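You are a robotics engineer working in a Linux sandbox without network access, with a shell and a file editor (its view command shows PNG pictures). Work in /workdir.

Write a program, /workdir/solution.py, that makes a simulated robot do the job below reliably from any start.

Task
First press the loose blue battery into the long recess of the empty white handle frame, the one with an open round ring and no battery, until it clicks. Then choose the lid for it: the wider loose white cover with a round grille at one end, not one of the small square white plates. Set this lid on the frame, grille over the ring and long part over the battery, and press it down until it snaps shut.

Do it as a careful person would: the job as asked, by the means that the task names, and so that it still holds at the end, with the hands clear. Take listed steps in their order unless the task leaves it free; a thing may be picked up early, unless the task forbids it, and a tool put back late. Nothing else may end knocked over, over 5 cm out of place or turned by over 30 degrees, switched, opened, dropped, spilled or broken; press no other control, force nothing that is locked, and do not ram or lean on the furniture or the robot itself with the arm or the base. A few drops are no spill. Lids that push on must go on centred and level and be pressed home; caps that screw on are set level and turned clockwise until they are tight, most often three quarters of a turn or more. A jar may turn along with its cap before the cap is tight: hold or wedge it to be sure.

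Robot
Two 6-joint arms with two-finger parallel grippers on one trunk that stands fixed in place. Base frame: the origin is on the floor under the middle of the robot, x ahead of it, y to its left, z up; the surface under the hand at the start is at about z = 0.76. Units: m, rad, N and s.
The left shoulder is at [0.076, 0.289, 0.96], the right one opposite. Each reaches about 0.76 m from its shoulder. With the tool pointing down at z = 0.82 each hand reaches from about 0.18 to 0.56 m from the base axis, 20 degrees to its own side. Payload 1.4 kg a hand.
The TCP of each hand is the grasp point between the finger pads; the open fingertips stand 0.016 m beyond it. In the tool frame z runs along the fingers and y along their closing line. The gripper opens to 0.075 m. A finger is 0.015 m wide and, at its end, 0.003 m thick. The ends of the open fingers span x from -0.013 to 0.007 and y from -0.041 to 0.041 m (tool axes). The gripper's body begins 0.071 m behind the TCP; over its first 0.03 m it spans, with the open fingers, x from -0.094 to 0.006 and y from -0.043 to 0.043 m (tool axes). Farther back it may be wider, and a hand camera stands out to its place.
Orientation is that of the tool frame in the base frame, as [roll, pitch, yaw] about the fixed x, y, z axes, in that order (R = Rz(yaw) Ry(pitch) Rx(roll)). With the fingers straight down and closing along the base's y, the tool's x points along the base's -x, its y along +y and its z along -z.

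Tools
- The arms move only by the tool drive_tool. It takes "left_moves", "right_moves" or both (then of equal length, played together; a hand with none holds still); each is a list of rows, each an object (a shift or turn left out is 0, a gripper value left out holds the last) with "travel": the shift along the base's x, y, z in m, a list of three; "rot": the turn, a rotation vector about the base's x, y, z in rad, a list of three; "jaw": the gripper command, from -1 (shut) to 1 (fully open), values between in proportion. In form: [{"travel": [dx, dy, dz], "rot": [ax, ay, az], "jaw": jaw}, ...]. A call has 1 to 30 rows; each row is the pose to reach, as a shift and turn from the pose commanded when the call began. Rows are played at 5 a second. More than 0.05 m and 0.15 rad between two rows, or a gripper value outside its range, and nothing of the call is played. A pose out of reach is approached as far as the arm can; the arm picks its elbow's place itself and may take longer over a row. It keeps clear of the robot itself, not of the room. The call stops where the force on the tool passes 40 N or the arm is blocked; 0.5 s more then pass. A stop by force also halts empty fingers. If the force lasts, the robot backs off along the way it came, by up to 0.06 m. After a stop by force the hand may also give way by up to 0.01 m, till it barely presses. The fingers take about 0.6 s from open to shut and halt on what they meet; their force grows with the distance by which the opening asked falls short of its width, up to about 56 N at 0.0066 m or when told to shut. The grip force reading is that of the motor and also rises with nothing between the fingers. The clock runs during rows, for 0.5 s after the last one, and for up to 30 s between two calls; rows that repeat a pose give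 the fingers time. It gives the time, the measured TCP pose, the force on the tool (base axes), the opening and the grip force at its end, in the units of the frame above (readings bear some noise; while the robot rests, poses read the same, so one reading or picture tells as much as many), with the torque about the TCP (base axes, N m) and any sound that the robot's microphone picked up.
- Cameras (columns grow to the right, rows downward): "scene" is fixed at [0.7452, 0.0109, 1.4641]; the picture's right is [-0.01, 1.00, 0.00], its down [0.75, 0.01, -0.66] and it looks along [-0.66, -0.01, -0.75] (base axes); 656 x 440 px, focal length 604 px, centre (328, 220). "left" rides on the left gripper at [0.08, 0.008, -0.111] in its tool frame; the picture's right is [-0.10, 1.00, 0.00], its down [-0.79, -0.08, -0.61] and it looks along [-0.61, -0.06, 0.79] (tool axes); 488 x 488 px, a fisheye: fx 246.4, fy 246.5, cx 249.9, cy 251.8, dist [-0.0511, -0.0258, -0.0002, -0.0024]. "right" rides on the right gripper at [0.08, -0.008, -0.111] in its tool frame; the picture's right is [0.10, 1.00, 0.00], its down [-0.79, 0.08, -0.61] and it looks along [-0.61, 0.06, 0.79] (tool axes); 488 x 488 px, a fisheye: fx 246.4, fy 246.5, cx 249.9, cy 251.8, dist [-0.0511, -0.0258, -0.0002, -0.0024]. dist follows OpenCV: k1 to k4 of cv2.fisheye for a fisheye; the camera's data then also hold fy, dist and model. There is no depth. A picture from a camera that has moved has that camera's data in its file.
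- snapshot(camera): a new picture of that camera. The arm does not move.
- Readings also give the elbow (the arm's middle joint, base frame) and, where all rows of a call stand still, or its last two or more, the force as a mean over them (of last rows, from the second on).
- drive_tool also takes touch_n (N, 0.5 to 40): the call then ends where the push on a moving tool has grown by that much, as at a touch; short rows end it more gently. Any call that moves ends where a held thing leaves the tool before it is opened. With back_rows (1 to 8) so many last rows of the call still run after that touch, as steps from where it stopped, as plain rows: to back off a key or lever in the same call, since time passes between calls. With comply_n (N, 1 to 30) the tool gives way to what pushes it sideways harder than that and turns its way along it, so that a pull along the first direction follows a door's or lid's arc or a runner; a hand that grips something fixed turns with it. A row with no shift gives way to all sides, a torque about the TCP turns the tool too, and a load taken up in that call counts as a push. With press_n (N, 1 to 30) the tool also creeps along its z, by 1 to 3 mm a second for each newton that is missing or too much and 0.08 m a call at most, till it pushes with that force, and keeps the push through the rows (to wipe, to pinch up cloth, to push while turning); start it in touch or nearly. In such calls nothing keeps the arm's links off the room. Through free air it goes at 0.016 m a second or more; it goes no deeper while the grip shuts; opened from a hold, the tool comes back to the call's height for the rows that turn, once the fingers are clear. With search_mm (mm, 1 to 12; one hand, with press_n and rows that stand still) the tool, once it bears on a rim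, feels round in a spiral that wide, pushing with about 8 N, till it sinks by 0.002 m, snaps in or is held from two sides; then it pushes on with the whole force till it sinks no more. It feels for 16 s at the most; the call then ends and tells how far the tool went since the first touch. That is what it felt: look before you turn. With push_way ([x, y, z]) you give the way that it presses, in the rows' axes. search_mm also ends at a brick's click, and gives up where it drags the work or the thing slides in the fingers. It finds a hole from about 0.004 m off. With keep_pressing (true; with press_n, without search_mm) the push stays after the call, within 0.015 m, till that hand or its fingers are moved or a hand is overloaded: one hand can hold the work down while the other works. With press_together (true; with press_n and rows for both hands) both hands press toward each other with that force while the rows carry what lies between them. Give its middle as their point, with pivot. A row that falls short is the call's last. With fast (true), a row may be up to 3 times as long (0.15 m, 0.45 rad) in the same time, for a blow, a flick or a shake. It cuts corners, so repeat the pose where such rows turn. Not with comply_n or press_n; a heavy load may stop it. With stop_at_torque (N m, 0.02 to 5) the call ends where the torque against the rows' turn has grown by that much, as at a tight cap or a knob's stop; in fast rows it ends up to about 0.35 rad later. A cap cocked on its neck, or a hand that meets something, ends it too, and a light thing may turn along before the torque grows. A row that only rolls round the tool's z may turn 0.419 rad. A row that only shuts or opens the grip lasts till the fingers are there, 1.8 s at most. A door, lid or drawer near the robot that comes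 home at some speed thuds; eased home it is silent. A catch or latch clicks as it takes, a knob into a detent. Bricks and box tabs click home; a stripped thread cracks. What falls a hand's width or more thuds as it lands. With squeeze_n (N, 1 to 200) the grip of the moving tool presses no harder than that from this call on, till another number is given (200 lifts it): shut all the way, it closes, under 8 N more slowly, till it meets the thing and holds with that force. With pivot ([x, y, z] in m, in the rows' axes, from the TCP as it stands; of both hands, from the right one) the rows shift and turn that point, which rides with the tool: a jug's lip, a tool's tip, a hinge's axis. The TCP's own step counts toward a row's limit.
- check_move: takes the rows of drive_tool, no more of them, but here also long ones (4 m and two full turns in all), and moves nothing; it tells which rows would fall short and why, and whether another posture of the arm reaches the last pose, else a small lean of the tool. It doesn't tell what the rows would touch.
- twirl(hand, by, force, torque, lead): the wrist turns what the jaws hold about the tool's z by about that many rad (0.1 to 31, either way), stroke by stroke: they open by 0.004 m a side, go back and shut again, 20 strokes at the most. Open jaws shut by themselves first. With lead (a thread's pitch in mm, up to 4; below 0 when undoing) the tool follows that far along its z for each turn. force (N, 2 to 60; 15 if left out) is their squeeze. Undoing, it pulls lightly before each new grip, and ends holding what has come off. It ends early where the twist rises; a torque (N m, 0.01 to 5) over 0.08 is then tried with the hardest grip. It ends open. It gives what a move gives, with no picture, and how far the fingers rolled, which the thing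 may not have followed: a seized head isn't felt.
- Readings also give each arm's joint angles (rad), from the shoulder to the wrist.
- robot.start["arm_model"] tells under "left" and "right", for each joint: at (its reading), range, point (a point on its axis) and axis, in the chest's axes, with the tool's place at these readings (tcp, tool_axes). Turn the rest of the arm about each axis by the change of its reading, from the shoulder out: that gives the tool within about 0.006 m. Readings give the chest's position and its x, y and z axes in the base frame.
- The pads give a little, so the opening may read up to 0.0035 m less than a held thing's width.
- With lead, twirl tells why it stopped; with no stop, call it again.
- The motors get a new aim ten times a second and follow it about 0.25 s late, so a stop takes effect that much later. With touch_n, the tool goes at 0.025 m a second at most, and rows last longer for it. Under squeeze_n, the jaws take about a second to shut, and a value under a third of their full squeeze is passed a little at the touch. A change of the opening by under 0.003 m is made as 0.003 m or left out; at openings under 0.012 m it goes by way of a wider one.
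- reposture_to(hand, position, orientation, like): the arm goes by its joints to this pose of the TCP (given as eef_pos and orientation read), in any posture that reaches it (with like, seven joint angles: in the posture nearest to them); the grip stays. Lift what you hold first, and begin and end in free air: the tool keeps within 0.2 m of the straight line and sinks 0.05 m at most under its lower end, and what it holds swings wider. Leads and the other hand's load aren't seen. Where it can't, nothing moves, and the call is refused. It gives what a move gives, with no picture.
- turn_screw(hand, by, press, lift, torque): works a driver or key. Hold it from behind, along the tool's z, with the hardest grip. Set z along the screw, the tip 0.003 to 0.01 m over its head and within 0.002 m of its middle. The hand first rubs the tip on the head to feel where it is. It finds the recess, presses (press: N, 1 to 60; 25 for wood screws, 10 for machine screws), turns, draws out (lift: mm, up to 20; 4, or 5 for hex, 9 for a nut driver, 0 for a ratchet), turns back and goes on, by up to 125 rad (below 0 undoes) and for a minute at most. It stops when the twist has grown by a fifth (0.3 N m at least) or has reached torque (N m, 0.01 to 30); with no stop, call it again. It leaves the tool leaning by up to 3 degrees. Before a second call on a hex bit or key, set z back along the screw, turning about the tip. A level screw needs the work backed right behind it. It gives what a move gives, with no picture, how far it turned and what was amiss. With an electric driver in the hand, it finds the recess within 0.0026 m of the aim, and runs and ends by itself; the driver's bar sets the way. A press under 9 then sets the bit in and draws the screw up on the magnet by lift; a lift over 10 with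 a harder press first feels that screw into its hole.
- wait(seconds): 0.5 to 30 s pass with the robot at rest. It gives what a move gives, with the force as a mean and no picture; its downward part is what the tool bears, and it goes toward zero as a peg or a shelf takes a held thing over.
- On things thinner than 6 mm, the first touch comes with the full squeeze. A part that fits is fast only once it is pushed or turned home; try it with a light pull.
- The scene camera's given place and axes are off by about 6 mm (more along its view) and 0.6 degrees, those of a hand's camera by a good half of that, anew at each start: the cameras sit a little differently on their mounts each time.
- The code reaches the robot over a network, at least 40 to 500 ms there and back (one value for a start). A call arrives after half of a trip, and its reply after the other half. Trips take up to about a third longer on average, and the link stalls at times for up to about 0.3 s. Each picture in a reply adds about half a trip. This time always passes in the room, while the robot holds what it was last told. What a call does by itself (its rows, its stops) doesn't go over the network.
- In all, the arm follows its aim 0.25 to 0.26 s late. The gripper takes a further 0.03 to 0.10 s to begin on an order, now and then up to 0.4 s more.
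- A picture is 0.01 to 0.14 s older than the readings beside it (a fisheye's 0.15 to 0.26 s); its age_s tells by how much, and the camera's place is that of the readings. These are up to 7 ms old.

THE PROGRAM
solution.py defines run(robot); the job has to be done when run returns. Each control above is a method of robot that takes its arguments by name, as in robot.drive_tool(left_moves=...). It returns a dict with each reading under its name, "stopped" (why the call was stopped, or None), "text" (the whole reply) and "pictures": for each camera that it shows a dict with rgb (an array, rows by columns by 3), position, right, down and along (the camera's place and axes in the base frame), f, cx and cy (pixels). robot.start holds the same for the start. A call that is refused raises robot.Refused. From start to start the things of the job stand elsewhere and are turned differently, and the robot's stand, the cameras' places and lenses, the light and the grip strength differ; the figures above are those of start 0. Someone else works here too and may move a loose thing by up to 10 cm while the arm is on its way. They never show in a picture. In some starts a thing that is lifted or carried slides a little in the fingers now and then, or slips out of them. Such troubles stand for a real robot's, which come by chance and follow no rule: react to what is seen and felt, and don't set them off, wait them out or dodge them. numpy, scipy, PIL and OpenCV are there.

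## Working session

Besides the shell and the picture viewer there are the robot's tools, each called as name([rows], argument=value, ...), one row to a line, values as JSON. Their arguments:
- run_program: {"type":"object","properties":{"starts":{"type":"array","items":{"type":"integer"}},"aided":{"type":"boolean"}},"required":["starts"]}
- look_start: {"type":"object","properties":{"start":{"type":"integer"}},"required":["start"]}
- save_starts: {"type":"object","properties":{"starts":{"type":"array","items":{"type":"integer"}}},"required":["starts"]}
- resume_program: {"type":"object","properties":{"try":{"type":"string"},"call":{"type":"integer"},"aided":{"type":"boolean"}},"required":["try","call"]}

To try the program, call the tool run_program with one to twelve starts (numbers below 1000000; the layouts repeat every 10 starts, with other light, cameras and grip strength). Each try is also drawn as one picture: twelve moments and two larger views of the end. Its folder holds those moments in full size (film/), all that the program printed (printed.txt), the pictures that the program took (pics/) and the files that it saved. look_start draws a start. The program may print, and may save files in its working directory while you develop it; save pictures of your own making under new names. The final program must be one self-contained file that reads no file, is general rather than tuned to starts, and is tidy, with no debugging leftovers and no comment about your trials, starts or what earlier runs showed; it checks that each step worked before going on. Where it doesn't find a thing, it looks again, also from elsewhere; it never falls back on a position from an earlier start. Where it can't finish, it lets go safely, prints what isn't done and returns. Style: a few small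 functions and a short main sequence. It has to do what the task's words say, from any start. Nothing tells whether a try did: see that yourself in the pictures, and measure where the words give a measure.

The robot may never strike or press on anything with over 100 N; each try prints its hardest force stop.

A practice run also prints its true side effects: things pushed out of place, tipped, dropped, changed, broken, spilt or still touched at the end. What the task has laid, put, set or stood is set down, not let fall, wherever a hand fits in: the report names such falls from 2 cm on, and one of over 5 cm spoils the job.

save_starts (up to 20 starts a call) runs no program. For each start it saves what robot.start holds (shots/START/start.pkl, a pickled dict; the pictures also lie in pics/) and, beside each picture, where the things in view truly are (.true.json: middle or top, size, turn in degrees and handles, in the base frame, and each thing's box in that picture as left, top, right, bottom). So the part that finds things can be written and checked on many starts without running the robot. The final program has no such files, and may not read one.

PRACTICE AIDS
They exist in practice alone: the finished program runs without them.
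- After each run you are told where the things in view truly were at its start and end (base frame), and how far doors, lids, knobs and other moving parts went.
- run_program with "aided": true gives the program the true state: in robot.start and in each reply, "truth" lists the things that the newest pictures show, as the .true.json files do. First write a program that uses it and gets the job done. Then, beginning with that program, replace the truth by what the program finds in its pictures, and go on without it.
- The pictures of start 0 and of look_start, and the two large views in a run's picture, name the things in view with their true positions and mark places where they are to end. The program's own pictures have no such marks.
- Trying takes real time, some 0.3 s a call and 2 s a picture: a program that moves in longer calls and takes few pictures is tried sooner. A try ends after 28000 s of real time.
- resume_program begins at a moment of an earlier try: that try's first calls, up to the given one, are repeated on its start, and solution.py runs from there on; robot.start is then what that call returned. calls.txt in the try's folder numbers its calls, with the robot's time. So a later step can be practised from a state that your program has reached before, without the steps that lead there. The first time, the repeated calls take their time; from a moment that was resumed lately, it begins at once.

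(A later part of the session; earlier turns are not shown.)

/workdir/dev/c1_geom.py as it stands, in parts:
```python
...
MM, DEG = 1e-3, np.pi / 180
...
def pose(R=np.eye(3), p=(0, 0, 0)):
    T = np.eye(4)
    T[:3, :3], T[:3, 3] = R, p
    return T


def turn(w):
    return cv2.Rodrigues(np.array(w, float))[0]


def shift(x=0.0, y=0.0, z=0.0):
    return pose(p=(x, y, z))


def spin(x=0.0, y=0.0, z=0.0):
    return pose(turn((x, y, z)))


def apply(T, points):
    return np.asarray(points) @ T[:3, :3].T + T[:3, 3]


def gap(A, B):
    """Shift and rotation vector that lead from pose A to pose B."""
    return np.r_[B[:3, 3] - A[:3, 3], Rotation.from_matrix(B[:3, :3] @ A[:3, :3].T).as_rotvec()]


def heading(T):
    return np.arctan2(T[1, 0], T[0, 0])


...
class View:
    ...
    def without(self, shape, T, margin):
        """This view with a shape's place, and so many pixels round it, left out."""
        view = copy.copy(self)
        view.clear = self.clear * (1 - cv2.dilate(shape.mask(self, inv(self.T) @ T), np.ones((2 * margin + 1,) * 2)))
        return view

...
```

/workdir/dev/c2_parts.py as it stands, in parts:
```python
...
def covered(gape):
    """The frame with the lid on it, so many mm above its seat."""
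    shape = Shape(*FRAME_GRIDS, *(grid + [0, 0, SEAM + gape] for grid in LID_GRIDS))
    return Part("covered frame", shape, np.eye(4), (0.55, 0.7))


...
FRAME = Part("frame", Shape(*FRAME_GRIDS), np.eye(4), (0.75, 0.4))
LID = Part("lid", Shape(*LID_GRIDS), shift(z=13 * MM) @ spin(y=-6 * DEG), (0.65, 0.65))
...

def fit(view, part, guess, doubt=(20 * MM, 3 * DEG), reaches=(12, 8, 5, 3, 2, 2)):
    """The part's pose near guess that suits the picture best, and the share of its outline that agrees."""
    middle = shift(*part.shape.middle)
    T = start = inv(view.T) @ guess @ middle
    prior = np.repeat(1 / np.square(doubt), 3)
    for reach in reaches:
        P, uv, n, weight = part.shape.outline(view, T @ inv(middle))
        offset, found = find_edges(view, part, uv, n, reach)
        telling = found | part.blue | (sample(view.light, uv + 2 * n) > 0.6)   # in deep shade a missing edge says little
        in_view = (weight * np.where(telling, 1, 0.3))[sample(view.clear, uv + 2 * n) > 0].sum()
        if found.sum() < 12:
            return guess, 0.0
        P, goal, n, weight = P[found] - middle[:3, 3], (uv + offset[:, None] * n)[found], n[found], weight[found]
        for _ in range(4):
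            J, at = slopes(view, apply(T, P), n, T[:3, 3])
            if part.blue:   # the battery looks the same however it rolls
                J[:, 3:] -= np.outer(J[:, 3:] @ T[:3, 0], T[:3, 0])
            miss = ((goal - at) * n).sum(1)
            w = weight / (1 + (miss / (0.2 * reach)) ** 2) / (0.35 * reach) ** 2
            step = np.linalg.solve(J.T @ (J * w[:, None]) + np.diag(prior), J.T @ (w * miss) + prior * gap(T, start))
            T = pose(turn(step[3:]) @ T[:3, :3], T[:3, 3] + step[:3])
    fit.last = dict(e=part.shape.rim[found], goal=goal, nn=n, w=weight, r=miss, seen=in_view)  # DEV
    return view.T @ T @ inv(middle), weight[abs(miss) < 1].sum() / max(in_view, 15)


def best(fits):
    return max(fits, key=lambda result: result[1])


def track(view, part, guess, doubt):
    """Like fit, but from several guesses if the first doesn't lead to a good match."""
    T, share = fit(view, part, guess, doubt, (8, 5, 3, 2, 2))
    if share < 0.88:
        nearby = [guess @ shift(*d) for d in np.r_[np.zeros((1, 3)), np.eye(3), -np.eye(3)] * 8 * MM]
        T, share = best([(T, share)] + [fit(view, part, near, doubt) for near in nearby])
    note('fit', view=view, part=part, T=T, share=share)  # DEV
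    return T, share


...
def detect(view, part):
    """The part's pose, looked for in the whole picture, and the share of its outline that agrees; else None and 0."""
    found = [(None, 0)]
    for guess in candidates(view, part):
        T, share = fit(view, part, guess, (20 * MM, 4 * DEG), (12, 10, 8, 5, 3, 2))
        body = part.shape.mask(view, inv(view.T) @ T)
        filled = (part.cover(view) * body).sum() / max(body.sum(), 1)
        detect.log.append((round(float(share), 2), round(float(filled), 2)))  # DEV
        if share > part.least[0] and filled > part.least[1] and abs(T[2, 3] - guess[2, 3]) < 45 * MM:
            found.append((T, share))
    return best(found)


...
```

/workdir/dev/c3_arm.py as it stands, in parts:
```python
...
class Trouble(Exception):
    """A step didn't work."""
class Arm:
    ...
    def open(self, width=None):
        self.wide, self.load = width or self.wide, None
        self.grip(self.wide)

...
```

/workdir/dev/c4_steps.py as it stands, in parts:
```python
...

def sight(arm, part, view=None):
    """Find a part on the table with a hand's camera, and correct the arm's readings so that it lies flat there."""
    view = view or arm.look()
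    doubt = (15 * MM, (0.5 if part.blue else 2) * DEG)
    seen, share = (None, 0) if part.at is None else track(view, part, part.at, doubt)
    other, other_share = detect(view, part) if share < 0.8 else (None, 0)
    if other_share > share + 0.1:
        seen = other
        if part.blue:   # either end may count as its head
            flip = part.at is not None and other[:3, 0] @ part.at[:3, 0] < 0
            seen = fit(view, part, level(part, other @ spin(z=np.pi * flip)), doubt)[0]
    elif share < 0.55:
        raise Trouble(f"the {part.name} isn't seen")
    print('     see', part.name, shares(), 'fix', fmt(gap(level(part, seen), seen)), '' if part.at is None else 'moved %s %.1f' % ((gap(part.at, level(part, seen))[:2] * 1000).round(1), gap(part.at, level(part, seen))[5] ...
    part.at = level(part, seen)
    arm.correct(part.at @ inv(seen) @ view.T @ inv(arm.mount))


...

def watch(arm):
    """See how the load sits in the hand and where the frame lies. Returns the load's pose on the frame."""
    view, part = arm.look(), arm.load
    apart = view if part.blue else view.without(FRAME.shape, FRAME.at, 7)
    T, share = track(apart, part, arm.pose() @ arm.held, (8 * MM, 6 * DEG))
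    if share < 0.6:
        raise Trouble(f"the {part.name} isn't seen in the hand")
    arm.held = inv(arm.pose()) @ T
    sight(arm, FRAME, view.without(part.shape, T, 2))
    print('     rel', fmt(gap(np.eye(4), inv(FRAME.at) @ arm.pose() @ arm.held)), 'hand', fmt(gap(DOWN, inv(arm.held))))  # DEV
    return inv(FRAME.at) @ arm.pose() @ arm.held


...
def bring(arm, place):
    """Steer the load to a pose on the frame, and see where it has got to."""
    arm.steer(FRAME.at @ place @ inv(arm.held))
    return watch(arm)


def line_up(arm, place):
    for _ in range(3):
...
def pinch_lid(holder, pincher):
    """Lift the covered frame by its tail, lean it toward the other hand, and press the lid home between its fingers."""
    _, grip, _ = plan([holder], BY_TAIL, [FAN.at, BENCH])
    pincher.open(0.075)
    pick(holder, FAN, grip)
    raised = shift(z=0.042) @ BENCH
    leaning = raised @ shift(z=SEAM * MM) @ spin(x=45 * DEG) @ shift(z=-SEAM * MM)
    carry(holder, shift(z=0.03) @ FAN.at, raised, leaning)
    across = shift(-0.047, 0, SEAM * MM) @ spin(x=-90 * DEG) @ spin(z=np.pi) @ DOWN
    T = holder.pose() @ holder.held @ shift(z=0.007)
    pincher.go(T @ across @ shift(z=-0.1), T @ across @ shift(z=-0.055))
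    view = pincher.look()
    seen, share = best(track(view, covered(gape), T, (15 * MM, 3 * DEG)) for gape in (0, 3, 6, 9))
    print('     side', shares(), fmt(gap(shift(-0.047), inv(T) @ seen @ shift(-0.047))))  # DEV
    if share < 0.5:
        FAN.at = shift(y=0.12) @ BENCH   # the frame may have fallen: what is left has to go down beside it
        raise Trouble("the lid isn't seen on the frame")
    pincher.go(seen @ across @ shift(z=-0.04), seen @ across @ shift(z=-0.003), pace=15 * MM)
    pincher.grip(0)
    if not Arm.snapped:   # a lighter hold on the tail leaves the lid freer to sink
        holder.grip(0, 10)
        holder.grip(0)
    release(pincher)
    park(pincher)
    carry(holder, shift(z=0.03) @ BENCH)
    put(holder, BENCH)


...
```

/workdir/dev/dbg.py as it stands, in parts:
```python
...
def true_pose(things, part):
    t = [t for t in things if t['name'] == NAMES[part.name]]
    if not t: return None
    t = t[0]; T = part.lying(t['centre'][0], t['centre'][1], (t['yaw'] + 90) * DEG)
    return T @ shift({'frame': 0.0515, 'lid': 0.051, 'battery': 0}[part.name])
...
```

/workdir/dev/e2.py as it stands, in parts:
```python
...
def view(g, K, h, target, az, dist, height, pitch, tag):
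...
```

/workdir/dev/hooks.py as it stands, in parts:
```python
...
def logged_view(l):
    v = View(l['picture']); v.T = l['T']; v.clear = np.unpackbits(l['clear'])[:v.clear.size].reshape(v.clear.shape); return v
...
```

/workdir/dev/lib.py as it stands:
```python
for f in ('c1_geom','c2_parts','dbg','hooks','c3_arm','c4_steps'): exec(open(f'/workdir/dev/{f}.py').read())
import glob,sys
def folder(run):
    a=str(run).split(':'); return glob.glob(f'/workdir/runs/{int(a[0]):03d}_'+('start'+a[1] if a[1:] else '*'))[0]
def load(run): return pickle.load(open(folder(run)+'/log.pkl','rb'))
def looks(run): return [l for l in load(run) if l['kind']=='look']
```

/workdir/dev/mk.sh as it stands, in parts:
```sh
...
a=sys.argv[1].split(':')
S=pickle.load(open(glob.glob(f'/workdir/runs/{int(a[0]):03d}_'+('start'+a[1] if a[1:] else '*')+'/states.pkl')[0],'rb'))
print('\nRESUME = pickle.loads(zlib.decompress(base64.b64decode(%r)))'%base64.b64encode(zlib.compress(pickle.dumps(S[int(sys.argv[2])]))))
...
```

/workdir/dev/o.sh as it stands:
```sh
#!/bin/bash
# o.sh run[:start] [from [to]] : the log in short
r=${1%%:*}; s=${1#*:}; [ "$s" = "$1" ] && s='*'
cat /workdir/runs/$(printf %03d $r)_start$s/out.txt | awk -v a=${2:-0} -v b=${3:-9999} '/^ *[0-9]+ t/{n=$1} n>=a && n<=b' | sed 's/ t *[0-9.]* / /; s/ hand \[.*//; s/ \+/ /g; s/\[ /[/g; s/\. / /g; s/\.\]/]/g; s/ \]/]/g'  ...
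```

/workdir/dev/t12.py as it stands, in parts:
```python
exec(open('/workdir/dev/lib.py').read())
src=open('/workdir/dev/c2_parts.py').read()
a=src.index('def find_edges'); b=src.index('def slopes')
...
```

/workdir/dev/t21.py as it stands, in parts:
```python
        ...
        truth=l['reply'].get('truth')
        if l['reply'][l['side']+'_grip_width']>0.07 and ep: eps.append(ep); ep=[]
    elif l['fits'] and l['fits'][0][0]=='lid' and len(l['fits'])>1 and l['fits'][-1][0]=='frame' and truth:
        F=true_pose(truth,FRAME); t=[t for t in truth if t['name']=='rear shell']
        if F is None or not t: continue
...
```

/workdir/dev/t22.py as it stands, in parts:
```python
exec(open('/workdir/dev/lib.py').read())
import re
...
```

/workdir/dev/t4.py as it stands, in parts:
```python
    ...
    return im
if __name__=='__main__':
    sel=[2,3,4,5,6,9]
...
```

View /workdir/pics/m0.png

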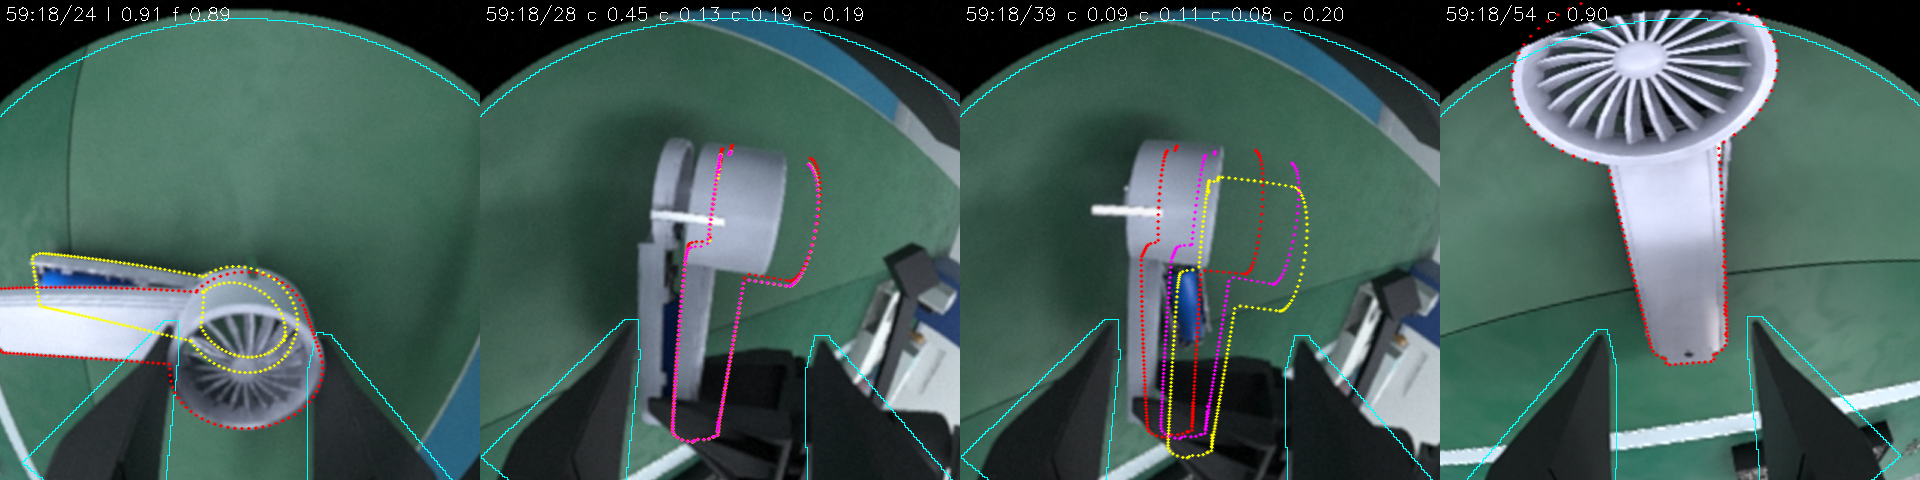

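```bash
cd /workdir; dev/o.sh 59:18 214 262 | grep -v "see lid" | cut -c1-120
```

```text
214 r p[273 14 847] off[-0 0 2] F[-0 -2 0] w54.8 F[306 14] 180 r[-20.5 -22 82] y0 t16 z36 
 see frame l0.92 f0.94 #49 fix [0.1 0.0 -2.0 mm | 0.3 -0.6 0.0 deg] moved [10.9 -6.5] -3.5
 rel [24.0 -27.6 53.7 mm | -4.6 15.2 1.4 deg]
216 r p[283 -12 834] off[-2 3 3] F[-0 -0 1] w54.8 F[306 14] 180 r[-29.5 6 69] y-2 t19 z18 
 see frame l0.88 f0.93 #50 fix [0.1 -0.0 0.8 mm | -0.2 -0.7 -0.0 deg] moved [2 -0.7] -0.6
 rel [13.0 1.9 39.1 mm | 2.6 18.1 -0.9 deg]
218 r p[286 -13 828] off[-2 -1 -4] F[1 4 -1] w54.8 F[306 14] 180 r[-32.5 6 64] y0 t18 z15 
 see frame l0.85 f0.92 #51 fix [-0.0 0.0 -1.7 mm | 0.0 0.1 -0.0 deg] moved [-0.1 0.9] -0.1
 rel [11.7 0.9 34.2 mm | -4.6 15.0 3.4 deg]
220 r p[284 -11 819] off[-0 -2 -0] F[-2 -4 -1] w59.0 F[306 14] 180 r[-31.5 9 54] y-5 t22 z0 
 see frame l0.88 f0.92 #52 fix [0.1 -0.0 2.2 mm | -0.2 -0.9 -0.0 deg] moved [-2.1 0.5] 0.3
 rel [10.2 7.7 26.3 mm | 7.7 19.1 -2.9 deg]
222 r p[285 -11 811] off[-1 -3 -3] F[2 4 -2] w59.0 F[305 21] 177 r[-32.9 8 49] y2 t19 z-1 
223 r p[292 -9 810] off[-5 -0 2] F[-3 -2 2] w59.0 F[308 22] 175 r[-36 6.4 47] y5 t18 z-1 
224 r p[300 -8 810] off[-5 3 2] F[-3 -3 2] w59.0 F[315 22] 174 r[-37.9 4.4 48] y6 t18 z-1 
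225 r p[302 -8 807] off[-4 2 2] F[-2 -2 1] w59.0 F[314 21] 175 r[-41.9 4.9 38] y5 t13 z-3 
226 r p[305 -8 805] off[-4 2 4] F[-4 -2 2] w59.0 F[314 22] 174 r[-44 4.8 31] y6 t7 z-3 
227 r p[311 -7 809] off[-2 3 9] F[-3 -2 2] w59.0 F[316 22] 174 r[-46.9 4.5 29] y5 t2 z3 
228 r p[311 -7 807] off[-2 3 7] F[-3 -2 3] w74.8 F[316 22] 174 r[-47.1 5.5 28] y5 t5 z-1 
229 r p[309 -23 849] off[-2 0 -5] F[-2 0 -2] w74.8 F[316 22] 174 r[-47.1 5.5 29] y5 t5 z-1 
230 r p[270 -358 949] off[-0 2 -1] F[-3 1 -1] w74.8 F[316 22] 174 r[-47.1 5.5 29] y5 t5 z-1 
 plan left cost -19 [-108.6 -0.0 19.0 mm | 25.1 -0.0 178.2 deg]
232 r p[270 -358 950] off[-0 2 -0] F[-3 1 -1] w74.8 F[316 22] 174 r[-47.1 5.5 29] y5 t5 z-1 
233 l p[272 360 948] off[2 0 -2] F[1 0 -1] w60.3 F[316 22] 174 r[-47.1 5.5 29] y5 t5 z-1 
234 l p[415 -11 848] off[0 -1 4] F[-9 8 -1] w60.3 F[316 22] 174 r[-47.1 5.5 29] y5 t5 z-1
 see covered frame c0.00 #53 fix [1.1 2.0 0.9 mm | 4.6 -2.4 0.1 deg] moved [2.1 22.6] 1.8
236 l p[416 16 808] off[1 -3 7] F[0 -0 2] w60.3 F[316 22] 174 r[-47.1 5.5 29] y5 t5 z-1
 see covered frame c0.90 #54 fix [0.2 0.1 0.7 mm | 0.2 -0.4 0.0 deg] moved [1.5 3.1] 0.2
238 l p[418 19 779] off[1 -5 7] F[-1 -0 2] w60.3 F[316 22] 174 r[-47.1 5.5 29] y5 t5 z-1
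 see covered frame c0.92 #55 fix [0.0 -0.0 0.2 mm | -0.0 -0.1 -0.0 deg] moved [1.2 2.2] 0.1
240 l p[418 19 778] off[1 -5 6] F[-2 1 2] w33.4 F[315 15] 178 r[-47.7 5.1 30] y3 t2 z3
241 l p[404 4 810] off[-2 3 -10] F[4 -2 -3] w33.4 F[300 -6] 177 r[-47 -8.8 62] y5 t43 z23
242 r p[346 -32 854] off[2 -0 5] F[-1 -1 2] w74.8 F[300 -6] 177 r[-47 -8.8 62] y5 t43 z23
 side c0.54 c0.79 c0.75 c0.48 #56 [4.9 16.7 -15.6 mm | -2.6 -3.3 0.7 deg]
244 r p[341 -20 820] off[1 -2 6] F[-3 -3 4] w74.8 F[303 -3] 178 r[-47.2 -9.9 61] y4 t42 z22
245 r p[340 -18 820] off[0 -1 6] F[-3 -1 2] w28.8 F[303 -0] 178 r[-47.2 -7.9 62] y4 t39 z22
246 l p[406 9 809] off[-0 7 -12] F[1 0 -3] w34.3 F[303 2] 177 r[-47.1 -6.8 61] y5 t37 z22
247 l p[405 9 809] off[-1 7 -12] F[2 -0 -3] w33.7 F[303 2] 177 r[-47.1 -6.8 62] y5 t36 z23
248 r p[339 -19 817] off[-0 -1 3] F[-1 -1 2] w74.6 F[303 2] 177 r[-47.1 -6.8 62] y6 t37 z23
249 r p[338 -58 845] off[-2 -1 -3] F[1 0 -2] w74.6 F[303 2] 177 r[-47.1 -6.8 62] y6 t37 z23
250 r p[267 -361 950] off[-3 -1 0] F[-3 0 -0] w74.6 F[303 2] 177 r[-47.1 -6.8 62] y6 t37 z23
251 l p[407 -2 809] off[1 0 1] F[0 2 -1] w33.7 F[305 -7] 179 r[-47.6 7.1 61] y4 t5 z34
252 l p[408 -3 795] off[2 -1 5] F[0 0 0] w33.7 F[306 -8] 179 r[-46.6 7.1 48] y4 t5 z21
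253 l p[406 -2 779] off[2 -2 11] F[-2 2 4] w33.7 F[304 -7] 179 r[-46.6 6.1 31] y4 t5 z4
254 l p[406 -2 779] off[3 -1 11] F[0 0 0] w59.6 F[303 -7] 178 r[-47.7 6.1 28] y4 t5 z-1
255 l p[392 1 820] off[-1 3 -8] F[1 -1 -1] w59.6 F[303 -7] 178 r[-47.7 6.1 28] y4 t5 z-1
Trouble: the lid didn't snap.
256 l p[392 1 820] off[-1 3 -8] F[1 -1 -2] w59.6 F[303 -7] 178 r[-47.7 6.1 28] y4 t5 z-1
257 l p[378 1 860] off[-1 1 -9] F[-3 4 -2] w59.6 F[303 -7] 178 r[-47.7 6.1 28] y4 t5 z-1 
258 l p[271 360 947] off[1 0 -3] F[-0 -1 -2] w59.6 F[303 -7] 178 r[-47.7 6.1 28] y4 t5 z-1 
261 l p[302 249 893] off[2 -1 3] F[-0 1 1] w59.6 F[303 -7] 178 r[-47.7 6.1 28] y4 t5 z-1 
```

```bash
cd /workdir; cat > dev/t23.py <<'P'
exec(open('/workdir/dev/lib.py').read())
import io, contextlib
note=lambda *a,**k:None
shares=lambda:''
class RArm(Arm):
    def __init__(s,d): s.__dict__.update(d); s.load=LID
    def read(s): return s.l['read']
    def look(s):
        v=logged_view(s.l); v.T=s.pose()@s.mount; return v
def episodes(pat):
  for d in sorted(glob.glob('/workdir/runs/'+pat)):
    L=pickle.load(open(d+'/log.pkl','rb')); S=pickle.load(open(d+'/states.pkl','rb')); truth=None; ep=[]; eps=[]
    sts=[]; prev=False
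    for n in sorted(S):
        a=[a for a in S[n]['arms'] if a['load']=='lid']
        if a and not prev: sts.append((S[n],a[0]))
        prev=bool(a)
    for l in L:
        if l['kind']=='drive':
            truth=l['reply'].get('truth')
            if l['reply'][l['side']+'_grip_width']>0.07 and ep: eps.append(ep); ep=[]
        elif l['fits'] and l['fits'][0][0]=='lid' and len(l['fits'])>1 and l['fits'][-1][0]=='frame' and truth:
            F=true_pose(truth,FRAME); t=[t for t in truth if t['name']=='rear shell']
            if F is None or not t: continue
            ep.append((l, apply(inv(F),t[0]['centre'])*1000, t[0]['tilt'], (t[0]['yaw']+90-heading(F)/DEG+90)%180-90))
    sts=[s for s in sts if s[0]['parts']['frame'][0] is not None]
    for ep in eps:
        t0=ep[0][0]
        c=[s for s in sts if s[1]['side']==t0['side'] and norm(gap(s[1]['held'], t0['mount']@t0['fits'][0][1])[:3])<0.008]
        if len(ep)<3 or not c: continue
        s=min(c,key=lambda s:norm(gap(s[0]['parts']['frame'][0], t0['T']@t0['fits'][-1][1])[:2])+norm(gap(s[1]['held'], t0['mount']@t0['fits'][0][1])*[1,1,1,.05,.05,.05]))
        yield d[-11:].replace('_start',':'), s, ep
def replay(pats, show=True):
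  E=[]
  for pat in pats:
    for name,(st,a),ep in episodes(pat):
        arm=RArm(a); FRAME.at=st['parts']['frame'][0]; out=''; 
        try:
          for k,(l,c,tilt,yaw) in enumerate(ep):
            arm.l=l
            with contextlib.redirect_stdout(io.StringIO()): rel=watch(arm) if k==0 else again(arm)
            e=apply(rel,np.array([-50.5,0,10.4])*MM)*1000-c; g=gap(np.eye(4),rel)/DEG
            ey=heading(rel)/DEG-yaw; et=np.degrees(np.arccos(rel[2,2]))-tilt
            e=[e[0], e[1]+50.5*ey*DEG, e[2]-50.5*et*DEG, ey, et]
            out+=' | %2.0f %2.0f %2.0f y%2.0f t%2.0f'%tuple(e)
          E.append(e)
        except Trouble as x: out+=str(x)
        if show: print(name,out)
  E=np.array(E); print('last: mean',E.mean(0).round(1),'sd',E.std(0).round(1),'max',abs(E).max(0).round(1))
again=watch
if __name__=='__main__' and len(sys.argv)>1: replay(sys.argv[1:])
P
time python3 dev/t23.py '059*' '055*'
```

```text
059:18  | -1 -1 -4 y 0 t 1 | -0 -4 -5 y-3 t 5 | -0 -4 -2 y-2 t 1 | -7 -7 -10 y-2 t 0
059:18  | -1  4 -3 y 2 t 1 | -1  5 -2 y 1 t 0 | -2  4 -0 y 1 t 0 | -3  2  1 y 1 t 0
059:18  | -1 -5 -5 y 1 t-0 | -2 -3 -4 y 1 t-1 | -2 -4 -5 y 3 t-2 | -3  2 -0 y 3 t-1
059:19  | -0 -2 -3 y 0 t 1 | -2 -3 -1 y-1 t 0 | -0 -2  0 y-1 t 1 | -1 -3 -0 y-1 t-0
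059:20  | -1 -1 -0 y 0 t-0 | -1 -3 -2 y-2 t 1 | -1 -3  1 y-2 t 0 | -0 -3  3 y-3 t-0
059:24  | -1 -2 -1 y 0 t 0 | -1 -4  0 y-1 t-1 | -1 -3  1 y-1 t-0 | -1 -3  4 y-1 t-1 | -1 -3  5 y-2 t-2 | -2 -2  6 y-2 t-2
059:25  | -1 -5 -9 y-3 t 3 | -1 -3 -5 y-2 t 2 | -1 -2 -3 y-1 t 1 | -2 -2 -1 y-1 t 0
059:32  |  0 -1 -2 y 1 t 1 | -1 -2 -2 y 0 t 1 | -2 -2 -2 y-0 t 1 | -1 -1  1 y-0 t 1
055:12  |  0  0 -2 y 1 t-1 | -1 -1  1 y 1 t-1 | -3  2  3 y 2 t-1 | -1  3  7 y 2 t-2 | -1  4  7 y 2 t-3 | -1  3  8 y 2 t-3
055:12  | -1 -1 -1 y 1 t-1 | -1  0  3 y 1 t-2 | -1  1  4 y 1 t-2 | -1  1  6 y 1 t-3 | -1  3  7 y 1 t-3 | -1  3  8 y 1 t-4
055:12  | -0  0 -1 y 2 t-1 | -1  2  1 y 2 t-1 | -1  3  5 y 2 t-2 | -1  3  6 y 2 t-3 | -1  3  7 y 2 t-4 | -1  3  7 y 2 t-3
055:12  | -1 -1 -1 y 1 t-1 | -2  2  2 y 1 t-1 | -1  3  6 y 2 t-3 | -1  3  5 y 2 t-3 | -1  3  6 y 1 t-2
055:16  |  0 -2 -4 y-0 t 2 |  0 -1 -1 y-1 t 1 | -0 -1 -3 y-0 t 0 | -1 -2 -3 y-0 t 1
055:16  |  2 -6 -5 y-2 t 3 | -1 -5 -4 y-2 t 2 |  0 -2 -1 y-2 t 1 | -1  2  2 y 0 t-1 | -0  1  2 y 0 t-2 | -2 -5 -3 y-3 t 1
055:18  |  1  1 -2 y 1 t 0 | -1 -1 -1 y-0 t 0 |  0  1  1 y 1 t 0 | -1 -0  0 y 1 t-1
055:18  |  1 -1 -1 y 0 t 1 | -1  1  1 y 2 t-1 | -1  2  3 y 2 t-1 | -2  3  5 y 2 t-3 | -1  5  8 y 3 t-4
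055:18  | -1  0 -2 y 1 t 1 | -0 -0 -2 y 1 t-0 | -1 -1 -1 y 0 t-0 | -2  0  0 y 1 t-1
055:19  | -0 -2 -3 y-0 t 1 | -1 -1 -2 y-0 t 1 | -1 -3 -0 y-1 t 0 | -0  2  6 y 1 t-1
055:19  | -1 -6 -6 y-2 t 2 |  0 -4 -2 y-2 t 1 | -0 -2 -2 y-1 t 0 | -2 -2 -2 y-1 t 0
055:23  | -0 -4 -3 y-1 t 1 | -1 -2  0 y 0 t 0 | -0 -0  4 y 1 t-2 | -1  1  6 y 1 t-3 | -2  2  8 y 2 t-4
055:27  | -1 -1 -2 y 1 t 1 | -1 -0  0 y 1 t-1 | -2  1  2 y 1 t-1 | -3  1  4 y 1 t-1
last: mean [-1.7 -0.   2.2  0.2 -1.1] sd [1.5 3.  4.6 1.6 1.5] max [7.5 7.5 9.8 3.3 3.9]
real	0m24.756s
user	0m24.268s
sys	0m0.293s
```

```bash
cd /workdir; python3 - <<'P'
p='dev/c2_parts.py'; s=open(p).read()
s=s.replace('''    prior = np.repeat(1 / np.square(doubt), 3)
''','''    axes = np.kron(np.eye(2), view.T[:3, :3])
    prior = axes.T @ np.diag(1 / np.square(doubt)) @ axes
''').replace("+ np.diag(prior), J.T @ (w * miss) + prior * gap(T, start))","+ prior, J.T @ (w * miss) + prior @ gap(T, start))")
s=s.replace('''def fit(view, part, guess, doubt=(20 * MM, 3 * DEG), reaches=(12, 8, 5, 3, 2, 2)):''','''def doubt(across, up, tilt, yaw):
    """How unsure a guess is (mm, degrees)."""
    return np.array([across * MM, across * MM, up * MM, tilt * DEG, tilt * DEG, yaw * DEG])


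def fit(view, part, guess, unsure, reaches=(12, 8, 5, 3, 2, 2)):''').replace("np.square(doubt)","np.square(unsure)")
s=s.replace('''def track(view, part, guess, doubt):''','''def track(view, part, guess, unsure):''').replace("fit(view, part, guess, doubt, (8","fit(view, part, guess, unsure, (8").replace("fit(view, part, near, doubt)","fit(view, part, near, unsure)")
s=s.replace("nearby = [guess @ shift(*d) for d in np.r_[np.zeros((1, 3)), np.eye(3), -np.eye(3)] * 8 * MM]","nearby = [shift(*d) @ guess for d in np.r_[np.zeros((1, 3)), np.eye(3), -np.eye(3)] * np.minimum(unsure[:3], 8 * MM)]")
s=s.replace("fit(view, part, guess, (20 * MM, 4 * DEG), (12","fit(view, part, guess, doubt(20, 20, 4, 4), (12")
open(p,'w').write(s)
p='dev/c4_steps.py'; s=open(p).read()
s=s.replace('''def sight(arm, part, view=None):''','''def sight(arm, part, view=None, unsure=None):''')
s=s.replace('''    doubt = (15 * MM, (0.5 if part.blue else 2) * DEG)
''','''    unsure = unsure if unsure is not None else doubt(15, 15, 0.5, 0.5) if part.blue else doubt(15, 15, 2, 2)
''').replace("track(view, part, part.at, doubt)","track(view, part, part.at, unsure)").replace("spin(z=np.pi * flip)), doubt)","spin(z=np.pi * flip)), unsure)")
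s=s.replace("def watch(arm):","def watch(arm, frame=None, load=doubt(8, 8, 6, 6)):").replace("arm.pose() @ arm.held, (8 * MM, 6 * DEG))","arm.pose() @ arm.held, load)").replace("sight(arm, FRAME, view.without(part.shape, T, 2))","sight(arm, FRAME, view.without(part.shape, T, 2), frame)")
s=s.replace("T, (15 * MM, 3 * DEG))","T, doubt(15, 15, 3, 3))")
open(p,'w').write(s)
P
cat > dev/t24.py <<'P'
import sys
args=sys.argv[1:]; sys.argv=sys.argv[:1]
exec(open('/workdir/dev/t23.py').read())
w0=watch
for a in args:
    print(a); v=eval(a)
    if v=='blind': again=lambda arm: inv(FRAME.at)@arm.pose()@arm.held
    else: again=lambda arm: w0(arm, doubt(*v[0]), doubt(*v[1]))
    if v!='blind' and len(v)>2: watch=lambda arm: w0(arm, None, doubt(*v[2]))
    else: watch=w0
    replay(['059*','055*','054*'], show=len(args)==1)
P
python3 dev/t24.py "'blind'" "(15,15,2,2),(8,8,6,6)" "(15,.3,.15,2),(8,8,6,6)" "(15,.1,.05,2),(8,8,6,6)" > /tmp/a.txt & python3 dev/t24.py "(15,.3,.15,2),(1,1,.5,.5)" "(15,.1,.05,2),(1,1,.5,.5)" "(15,.1,.05,2),(1,1,.3,.3),(2,2,1,1)" "(15,.3,.15,2),(1,1,.3,.3),(2,2,.5,.5)"; wait; cat /tmp/a.txt
```

```text
(15,.3,.15,2),(1,1,.5,.5)
last: mean [-1.7 -1.6 -2.3  0.2  0.3] sd [0.8 2.2 2.1 1.4 1.3] max [3.2 5.6 6.9 3.2 2.8]
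(15,.1,.05,2),(1,1,.5,.5)
last: mean [-1.6 -1.6 -2.4  0.2  0.3] sd [0.9 2.3 2.1 1.4 1.3] max [3.2 5.9 6.9 3.1 2.9]
(15,.1,.05,2),(1,1,.3,.3),(2,2,1,1)
last: mean [-1.7 -0.7 -1.4  0.6 -0.2] sd [0.8 1.3 1.3 1.  0.6] max [3.4 3.1 4.9 3.7 1.5]
(15,.3,.15,2),(1,1,.3,.3),(2,2,.5,.5)
last: mean [-1.7 -0.5 -1.2  0.7 -0.3] sd [0.8 1.2 1.3 1.  0.6] max [3.2 2.8 4.8 3.9 1.4]
'blind'
last: mean [ 0.3 -2.2 -2.5  0.6  0.2] sd [1.4 2.9 2.3 1.6 1.3] max [4.6 8.  7.5 3.6 3. ]
(15,15,2,2),(8,8,6,6)
last: mean [-1.6 -0.1  2.2  0.2 -1. ] sd [1.4 2.7 4.1 1.4 1.3] max [7.5 7.5 9.9 3.5 3.9]
(15,.3,.15,2),(8,8,6,6)
last: mean [-1.5 -1.9 -2.5 -0.2  0.6] sd [1.  2.6 1.9 1.5 1.1] max [3.9 6.8 7.1 3.5 3.6]
(15,.1,.05,2),(8,8,6,6)
last: mean [-1.6 -2.1 -2.8 -0.2  0.7] sd [1.  2.7 2.2 1.5 1.2] max [4.2 6.7 7.2 3.3 3.6]
```

```bash
cd /workdir; python3 dev/t24.py "(15,.3,.15,2),(2,2,.3,.3),(2,2,.3,.3)" "(15,.5,.2,2),(2,2,.3,.3),(2,2,.3,.3)" "(15,1,.3,2),(2,2,.3,.3),(2,2,.3,.3)" "(15,15,2,2),(2,2,.3,.3),(2,2,.3,.3)" > /tmp/a.txt & python3 dev/t24.py "(15,.3,.15,2),(2,2,.5,.5),(2,2,.5,.5)" "(15,.5,.2,2),(2,2,.2,1),(2,2,.2,1)" "(15,.5,.2,2),(2,2,.1,.1),(2,2,.1,.1)" "(15,.5,.2,2),(8,8,.3,.3),(8,8,.3,.3)"; wait; cat /tmp/a.txt
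```

```text
(15,.3,.15,2),(2,2,.5,.5),(2,2,.5,.5)
last: mean [-1.6 -0.5 -1.2  0.6 -0.2] sd [0.8 1.3 1.4 1.  0.6] max [3.1 3.2 5.2 3.7 1.3]
(15,.5,.2,2),(2,2,.2,1),(2,2,.2,1)
last: mean [-1.5 -0.8 -1.3  0.4 -0.1] sd [0.9 1.2 1.2 0.8 0.6] max [3.2 2.8 4.7 2.  1.3]
(15,.5,.2,2),(2,2,.1,.1),(2,2,.1,.1)
last: mean [-1.7 -0.6 -1.2  0.5 -0.3] sd [0.7 0.9 1.3 0.7 0.5] max [3.2 2.5 4.5 1.9 1.2]
(15,.5,.2,2),(8,8,.3,.3),(8,8,.3,.3)
last: mean [-1.7 -0.6 -1.2  0.5 -0.2] sd [0.7 1.  1.4 0.7 0.5] max [3.2 2.5 5.1 1.9 1.3]
(15,.3,.15,2),(2,2,.3,.3),(2,2,.3,.3)
last: mean [-1.8 -0.6 -1.3  0.5 -0.2] sd [0.8 1.1 1.4 0.8 0.6] max [3.2 2.8 4.9 1.9 1.3]
(15,.5,.2,2),(2,2,.3,.3),(2,2,.3,.3)
last: mean [-1.7 -0.6 -1.3  0.5 -0.2] sd [0.7 1.1 1.4 0.8 0.5] max [3.2 2.8 5.4 1.9 1.3]
(15,1,.3,2),(2,2,.3,.3),(2,2,.3,.3)
last: mean [-1.7 -0.5 -1.   0.5 -0.3] sd [0.7 1.1 1.7 0.7 0.5] max [3.4 2.9 5.6 1.9 1.3]
(15,15,2,2),(2,2,.3,.3),(2,2,.3,.3)
last: mean [-1.7  1.4  3.4  0.8 -1.8] sd [0.9 1.6 3.3 0.8 1. ] max [3.6 4.  8.6 2.2 3.7]
```

```bash
cd /workdir; python3 - <<'P'
p='dev/c4_steps.py'; s=open(p).read()
a=s.index('def watch('); b=s.index("    print('     rel'")
s=s[:a]+'''def watch(arm, unsure=None):
    """See how the load sits in the hand and where the frame lies. Returns the load's pose on the frame."""
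    view, part, guess = arm.look(), arm.load, arm.pose() @ arm.held
    apart = view if part.blue else view.without(FRAME.shape, FRAME.at, 7)
    T, share = track(apart, part, guess, doubt(8, 8, 6, 6))
    if not part.blue:   # little of the lid shows: unless it has clearly turned in the hand, take it that it hasn't
        T, share = best([track(apart, part, guess, doubt(8, 8, 0.2, 0.2)), (T, share - 0.15)])
    if share < 0.55:
        raise Trouble(f"the {part.name} isn't seen in the hand")
    arm.held = inv(arm.pose()) @ T
    sight(arm, FRAME, view.without(part.shape, T, 2), unsure)
'''+s[b:]
s=s.replace('''    return watch(arm)


def line_up''','''    return watch(arm, None if arm.load.blue else doubt(15, 0.4, 0.2, 2))   # the lid hides too much to judge height


def line_up''')
open(p,'w').write(s)
P
cat > dev/t24.py <<'P'
import sys
args=sys.argv[1:]; sys.argv=sys.argv[:1]
exec(open('/workdir/dev/t23.py').read())
again=lambda arm: watch(arm, doubt(15,.4,.2,2))
SH=[]
note=lambda kind,*a,**k: SH.append(k['share'])
replay(args)
S=np.array(SH).reshape(-1,3); print('loose-tight',np.percentile(S[:,0]-S[:,1],[5,50,90,97,100]).round(2),'tight',np.percentile(S[:,1],[0,5,50]).round(2),'frame',np.percentile(S[:,2],[0,5,50]).round(2))
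P
python3 dev/t24.py '059*' '055*' '054*'
```

```text
059:18  | -1 -1 -3 y 1 t 1 | -1 -1 -4 y 0 t 0 | -2 -4 -7 y 0 t 1 |  1 -2 -5 y-0 t 1
059:18  | -1  3 -2 y 0 t 0 | -1  2 -1 y-1 t-0 | -1  3 -1 y-0 t 0 | -3  1 -1 y-0 t 0
059:18  | -1 -5 -5 y 1 t-0 | -1 -4 -5 y 2 t-2 | -1 -5 -6 y 1 t-1 | -0  2  0 y 3 t-2
059:19  | -0 -1 -2 y 1 t 0 | -2 -1  0 y 0 t-1 | -1  0  0 y 0 t-0 | -1 -1 -0 y-0 t-0
059:20  | -1 -0  1 y 1 t-1 | -1  1  2 y-0 t-0 | -1 -0  1 y-0 t-1 | -1  1  2 y-0 t-1
059:24  | -1 -2 -1 y 0 t-0 | -1 -3 -2 y-0 t-0 | -1 -2 -2 y 0 t-0 | -2 -3 -1 y 0 t-0 | -2 -3 -1 y 0 t-0 | -3 -2 -1 y-0 t-0
059:25  | -1  0 -4 y 0 t 1 | -1  1 -2 y 0 t 0 | -1  0 -3 y 0 t 1 | -2 -1 -2 y-0 t 0
059:32  |  0  0 -2 y 2 t 0 | -0  0 -1 y 2 t 0 | -1  0 -1 y 2 t-0 | -1  1 -1 y 2 t 0
055:12  |  0  0 -2 y 1 t-1 | -1 -1 -2 y 1 t-0 | -3 -1 -2 y 1 t 0 | -2 -0 -1 y 2 t-1 | -2  0 -1 y 2 t-0 | -2 -1 -1 y 2 t-1
055:12  | -1 -1 -1 y 1 t-1 | -1 -1 -1 y 1 t-1 | -2 -1 -2 y 1 t-1 | -1 -2 -0 y 1 t-1 | -2 -1 -2 y 1 t-1 | -2 -1 -1 y 1 t-1
055:12  | -0  0 -1 y 2 t-1 | -1 -0 -3 y 2 t-0 | -1 -0 -1 y 2 t-1 | -1 -1 -2 y 2 t-1 | -1 -1 -1 y 1 t-1 | -1  0 -2 y 2 t-0
055:12  | -1 -0 -1 y 1 t-1 | -1  0 -0 y 1 t-1 | -2  0 -0 y 2 t-1 | -2  1 -0 y 2 t-1 | -2  0 -1 y 1 t-1
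055:16  | -0  0 -2 y 1 t 0 |  0 -0 -2 y-0 t 1 | -0  0 -2 y 1 t-0 | -1 -1 -3 y 1 t 0
055:16  |  1 -0 -1 y 0 t-0 | -0 -1 -3 y-0 t 2 |  0 -1 -3 y-0 t 1 |  1  0 -1 y 0 t-0 |  1  0 -1 y 1 t-1 | -1 -1 -1 y-0 t-0
055:18  |  0  1 -2 y 1 t 0 | -1 -1 -2 y-0 t 0 | -0 -0 -3 y 1 t 1 | -1 -1 -2 y 0 t 0
055:18  |  1 -1 -2 y 0 t 1 | -1 -1 -2 y 1 t-0 | -1 -1 -2 y 1 t 1 | -1 -1 -1 y 1 t-0 | -1 -0 -0 y 1 t-1
055:18  | -0  0 -2 y 1 t 1 | -0 -0 -2 y 1 t-0 | -1 -1 -2 y 0 t-0 | -2 -1 -2 y 1 t 0
055:19  | -0 -1 -3 y 0 t 0 | -1 -1 -3 y 0 t 1 | -1 -2 -2 y 0 t-0 | -1 -1 -1 y 0 t 1
055:19  | -0 -6 -6 y-2 t 2 |  1 -5 -4 y-3 t 2 |  1 -5 -5 y-2 t 2 | -0 -5 -4 y-3 t 3
055:23  | -0  0 -1 y 0 t-1 | -1 -0 -1 y 0 t-1 |  0 -0 -0 y 0 t-1 |  0 -0  0 y 0 t-1 | -1 -1  0 y 0 t-1
055:27  | -1 -1 -2 y 1 t 0 | -1 -1 -1 y 1 t-0 | -2 -1 -2 y 1 t-0 | -3 -1 -2 y 0 t 0
054:10  | -1  0  0 y 1 t-1 | -1  1  1 y 1 t-1 | -2 -0  0 y 1 t-1 | -3 -1 -1 y 1 t-1
054:11  | -1  1 -0 y 0 t-1 | -1  1 -1 y 0 t-0 | -1  2 -1 y 1 t-0 | -1  1 -1 y 1 t 0
054:14  | -1 -1 -1 y-0 t-0 | -1 -1 -1 y 1 t 0 | -1 -1 -1 y 0 t-0 | -2 -1 -1 y 0 t-0
054:15  | -2 -1  1 y-0 t-1 | -1 -2  2 y-0 t-1 | -2 -2  0 y-0 t-1 | -3 -2 -0 y 0 t-0 | -1 -1  1 y 1 t-1 | -1 -1  0 y 1 t-1
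last: mean [-1.5 -0.7 -1.2  0.5 -0.2] sd [1.  1.4 1.4 1.  0.9] max [3.2 5.4 4.6 3.2 2.9]
loose-tight [-0.04  0.01  0.04  0.36  0.49] tight [0.38 0.71 0.89] frame [0.68 0.79 0.91]
```

```bash
cd /workdir; cat > dev/t22.py <<'P'
exec(open('/workdir/dev/lib.py').read())
import re,time
note=lambda *a,**k:None
for d in sorted(glob.glob('/workdir/runs/05[2459]_start*')):
  Ls=[l for l in pickle.load(open(d+'/log.pkl','rb')) if l['kind']=='look']
  for m in re.finditer(r'side c.* #(\d+) \[(.*) mm \|(.*) deg',open(d+'/out.txt').read()):
    l=Ls[int(m.group(1))]; v=logged_view(l); seen=v.T@max(l['fits'],key=lambda f:f[2])[1]
    g=np.array(m.group(2).split(),float)*MM; w=np.array(m.group(3).split(),float)*DEG
    X=pose(turn(w),g+[-0.047,0,0])@shift(0.047); T=seen@inv(X)
    rel=lambda S:(gap(shift(-0.047),inv(T)@S@shift(-0.047))[:3]*1000).round().astype(int)
    out='%s/%s'%(d[-11:],m.group(1)); t=time.time(); u=doubt(15,15,3,3); A=covered(3)
    S,sh=best(fit(v,A,T@shift(z=z*MM),u) for z in range(-27,28,9)); out+=' %.2f%s'%(sh,rel(S))
    S,sh=best(track(v,covered(g),S,u) for g in (0,3,6,9)); out+=' %.2f%s'%(sh,rel(S))
    print(out,'%.1fs'%(time.time()-t), ' was %.2f'%max(f[2] for f in l['fits']), rel(seen))
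P
python3 dev/t22.py
```

```text
054_start10/30 0.72[ -1 -13   3] 0.87[  0 -10   3] 1.3s  was 0.86 [  0 -10   3]
054_start11/32 0.86[  0 -18  13] 0.86[  0 -19  13] 1.4s  was 0.81 [  0 -16  14]
054_start14/29 0.86[  5  -9 -13] 0.86[  5  -9 -13] 1.4s  was 0.68 [  5   2 -11]
054_start15/28 0.76[2 4 6] 0.77[2 4 6] 1.4s  was 0.60 [4 9 6]
055_start12/33 0.77[ 9 18  0] 0.77[ 9 19  0] 1.5s  was 0.57 [ 9 21 -1]
055_start12/49 0.74[10 17  0] 0.76[10 18  0] 1.5s  was 0.56 [10 22  0]
055_start12/65 0.74[12 16 -1] 0.75[12 16 -1] 1.4s  was 0.54 [11 21  0]
055_start12/80 0.67[14 15  0] 0.71[15 16  0] 1.5s  was 0.58 [13 19  0]
055_start16/26 0.69[ 8  2 -3] 0.72[ 5 -5 -3] 1.5s  was 0.59 [11  8 -2]
055_start16/42 0.78[ 8  5 -2] 0.75[ 5 -4 -3] 1.5s  was 0.58 [12 10 -1]
055_start18/28 0.81[  4   8 -16] 0.76[  2  -2 -18] 1.4s  was 0.62 [  7  22 -14]
055_start18/43 0.68[ 4 13 -8] 0.71[ 4 12 -8] 1.5s  was 0.56 [ 6 17 -8]
055_start18/57 0.66[  2  -4 -14] 0.70[  6   2 -13] 1.4s  was 0.68 [  5   2 -13]
055_start19/27 0.68[ 8 27 -6] 0.67[ 8 27 -5] 1.5s  was 0.45 [11 36 -5]
055_start19/41 0.62[-1  0 -6] 0.74[ 0  5 -6] 1.4s  was 0.73 [ 0  5 -6]
055_start23/28 0.74[ 5  7 13] 0.74[ 5  6 13] 1.5s  was 0.68 [ 5 10 14]
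055_start27/28 0.83[10  6  3] 0.83[10  7  3] 1.5s  was 0.67 [10  9  3]
059_start18/28 0.75[  9  17 -21] 0.77[ 10  16 -21] 1.4s  was 0.45 [  2   0 -17]
059_start18/39 0.27[  5  30 -17] 0.29[ 10  33 -16] 1.3s  was 0.20 [ 0 -1 -2]
059_start18/56 0.79[  5  17 -16] 0.76[  5  17 -15] 1.3s  was 0.79 [  5  17 -16]
059_start19/28 0.79[ 2  6 -5] 0.79[ 2  6 -5] 1.5s  was 0.80 [ 2  6 -5]
059_start20/29 0.78[ 4 -6  2] 0.79[ 4 -6  2] 1.4s  was 0.78 [ 4 -5  2]
059_start24/30 0.82[ 2 -2 -9] 0.83[ 3 -1 -9] 1.4s  was 0.82 [ 2 -2 -9]
059_start25/29 0.73[-2 -1  1] 0.86[-1  3  1] 1.4s  was 0.86 [-1  3  1]
059_start32/26 0.84[ 7 10 -3] 0.86[ 7 11 -3] 1.5s  was 0.84 [ 7 10 -3]
```

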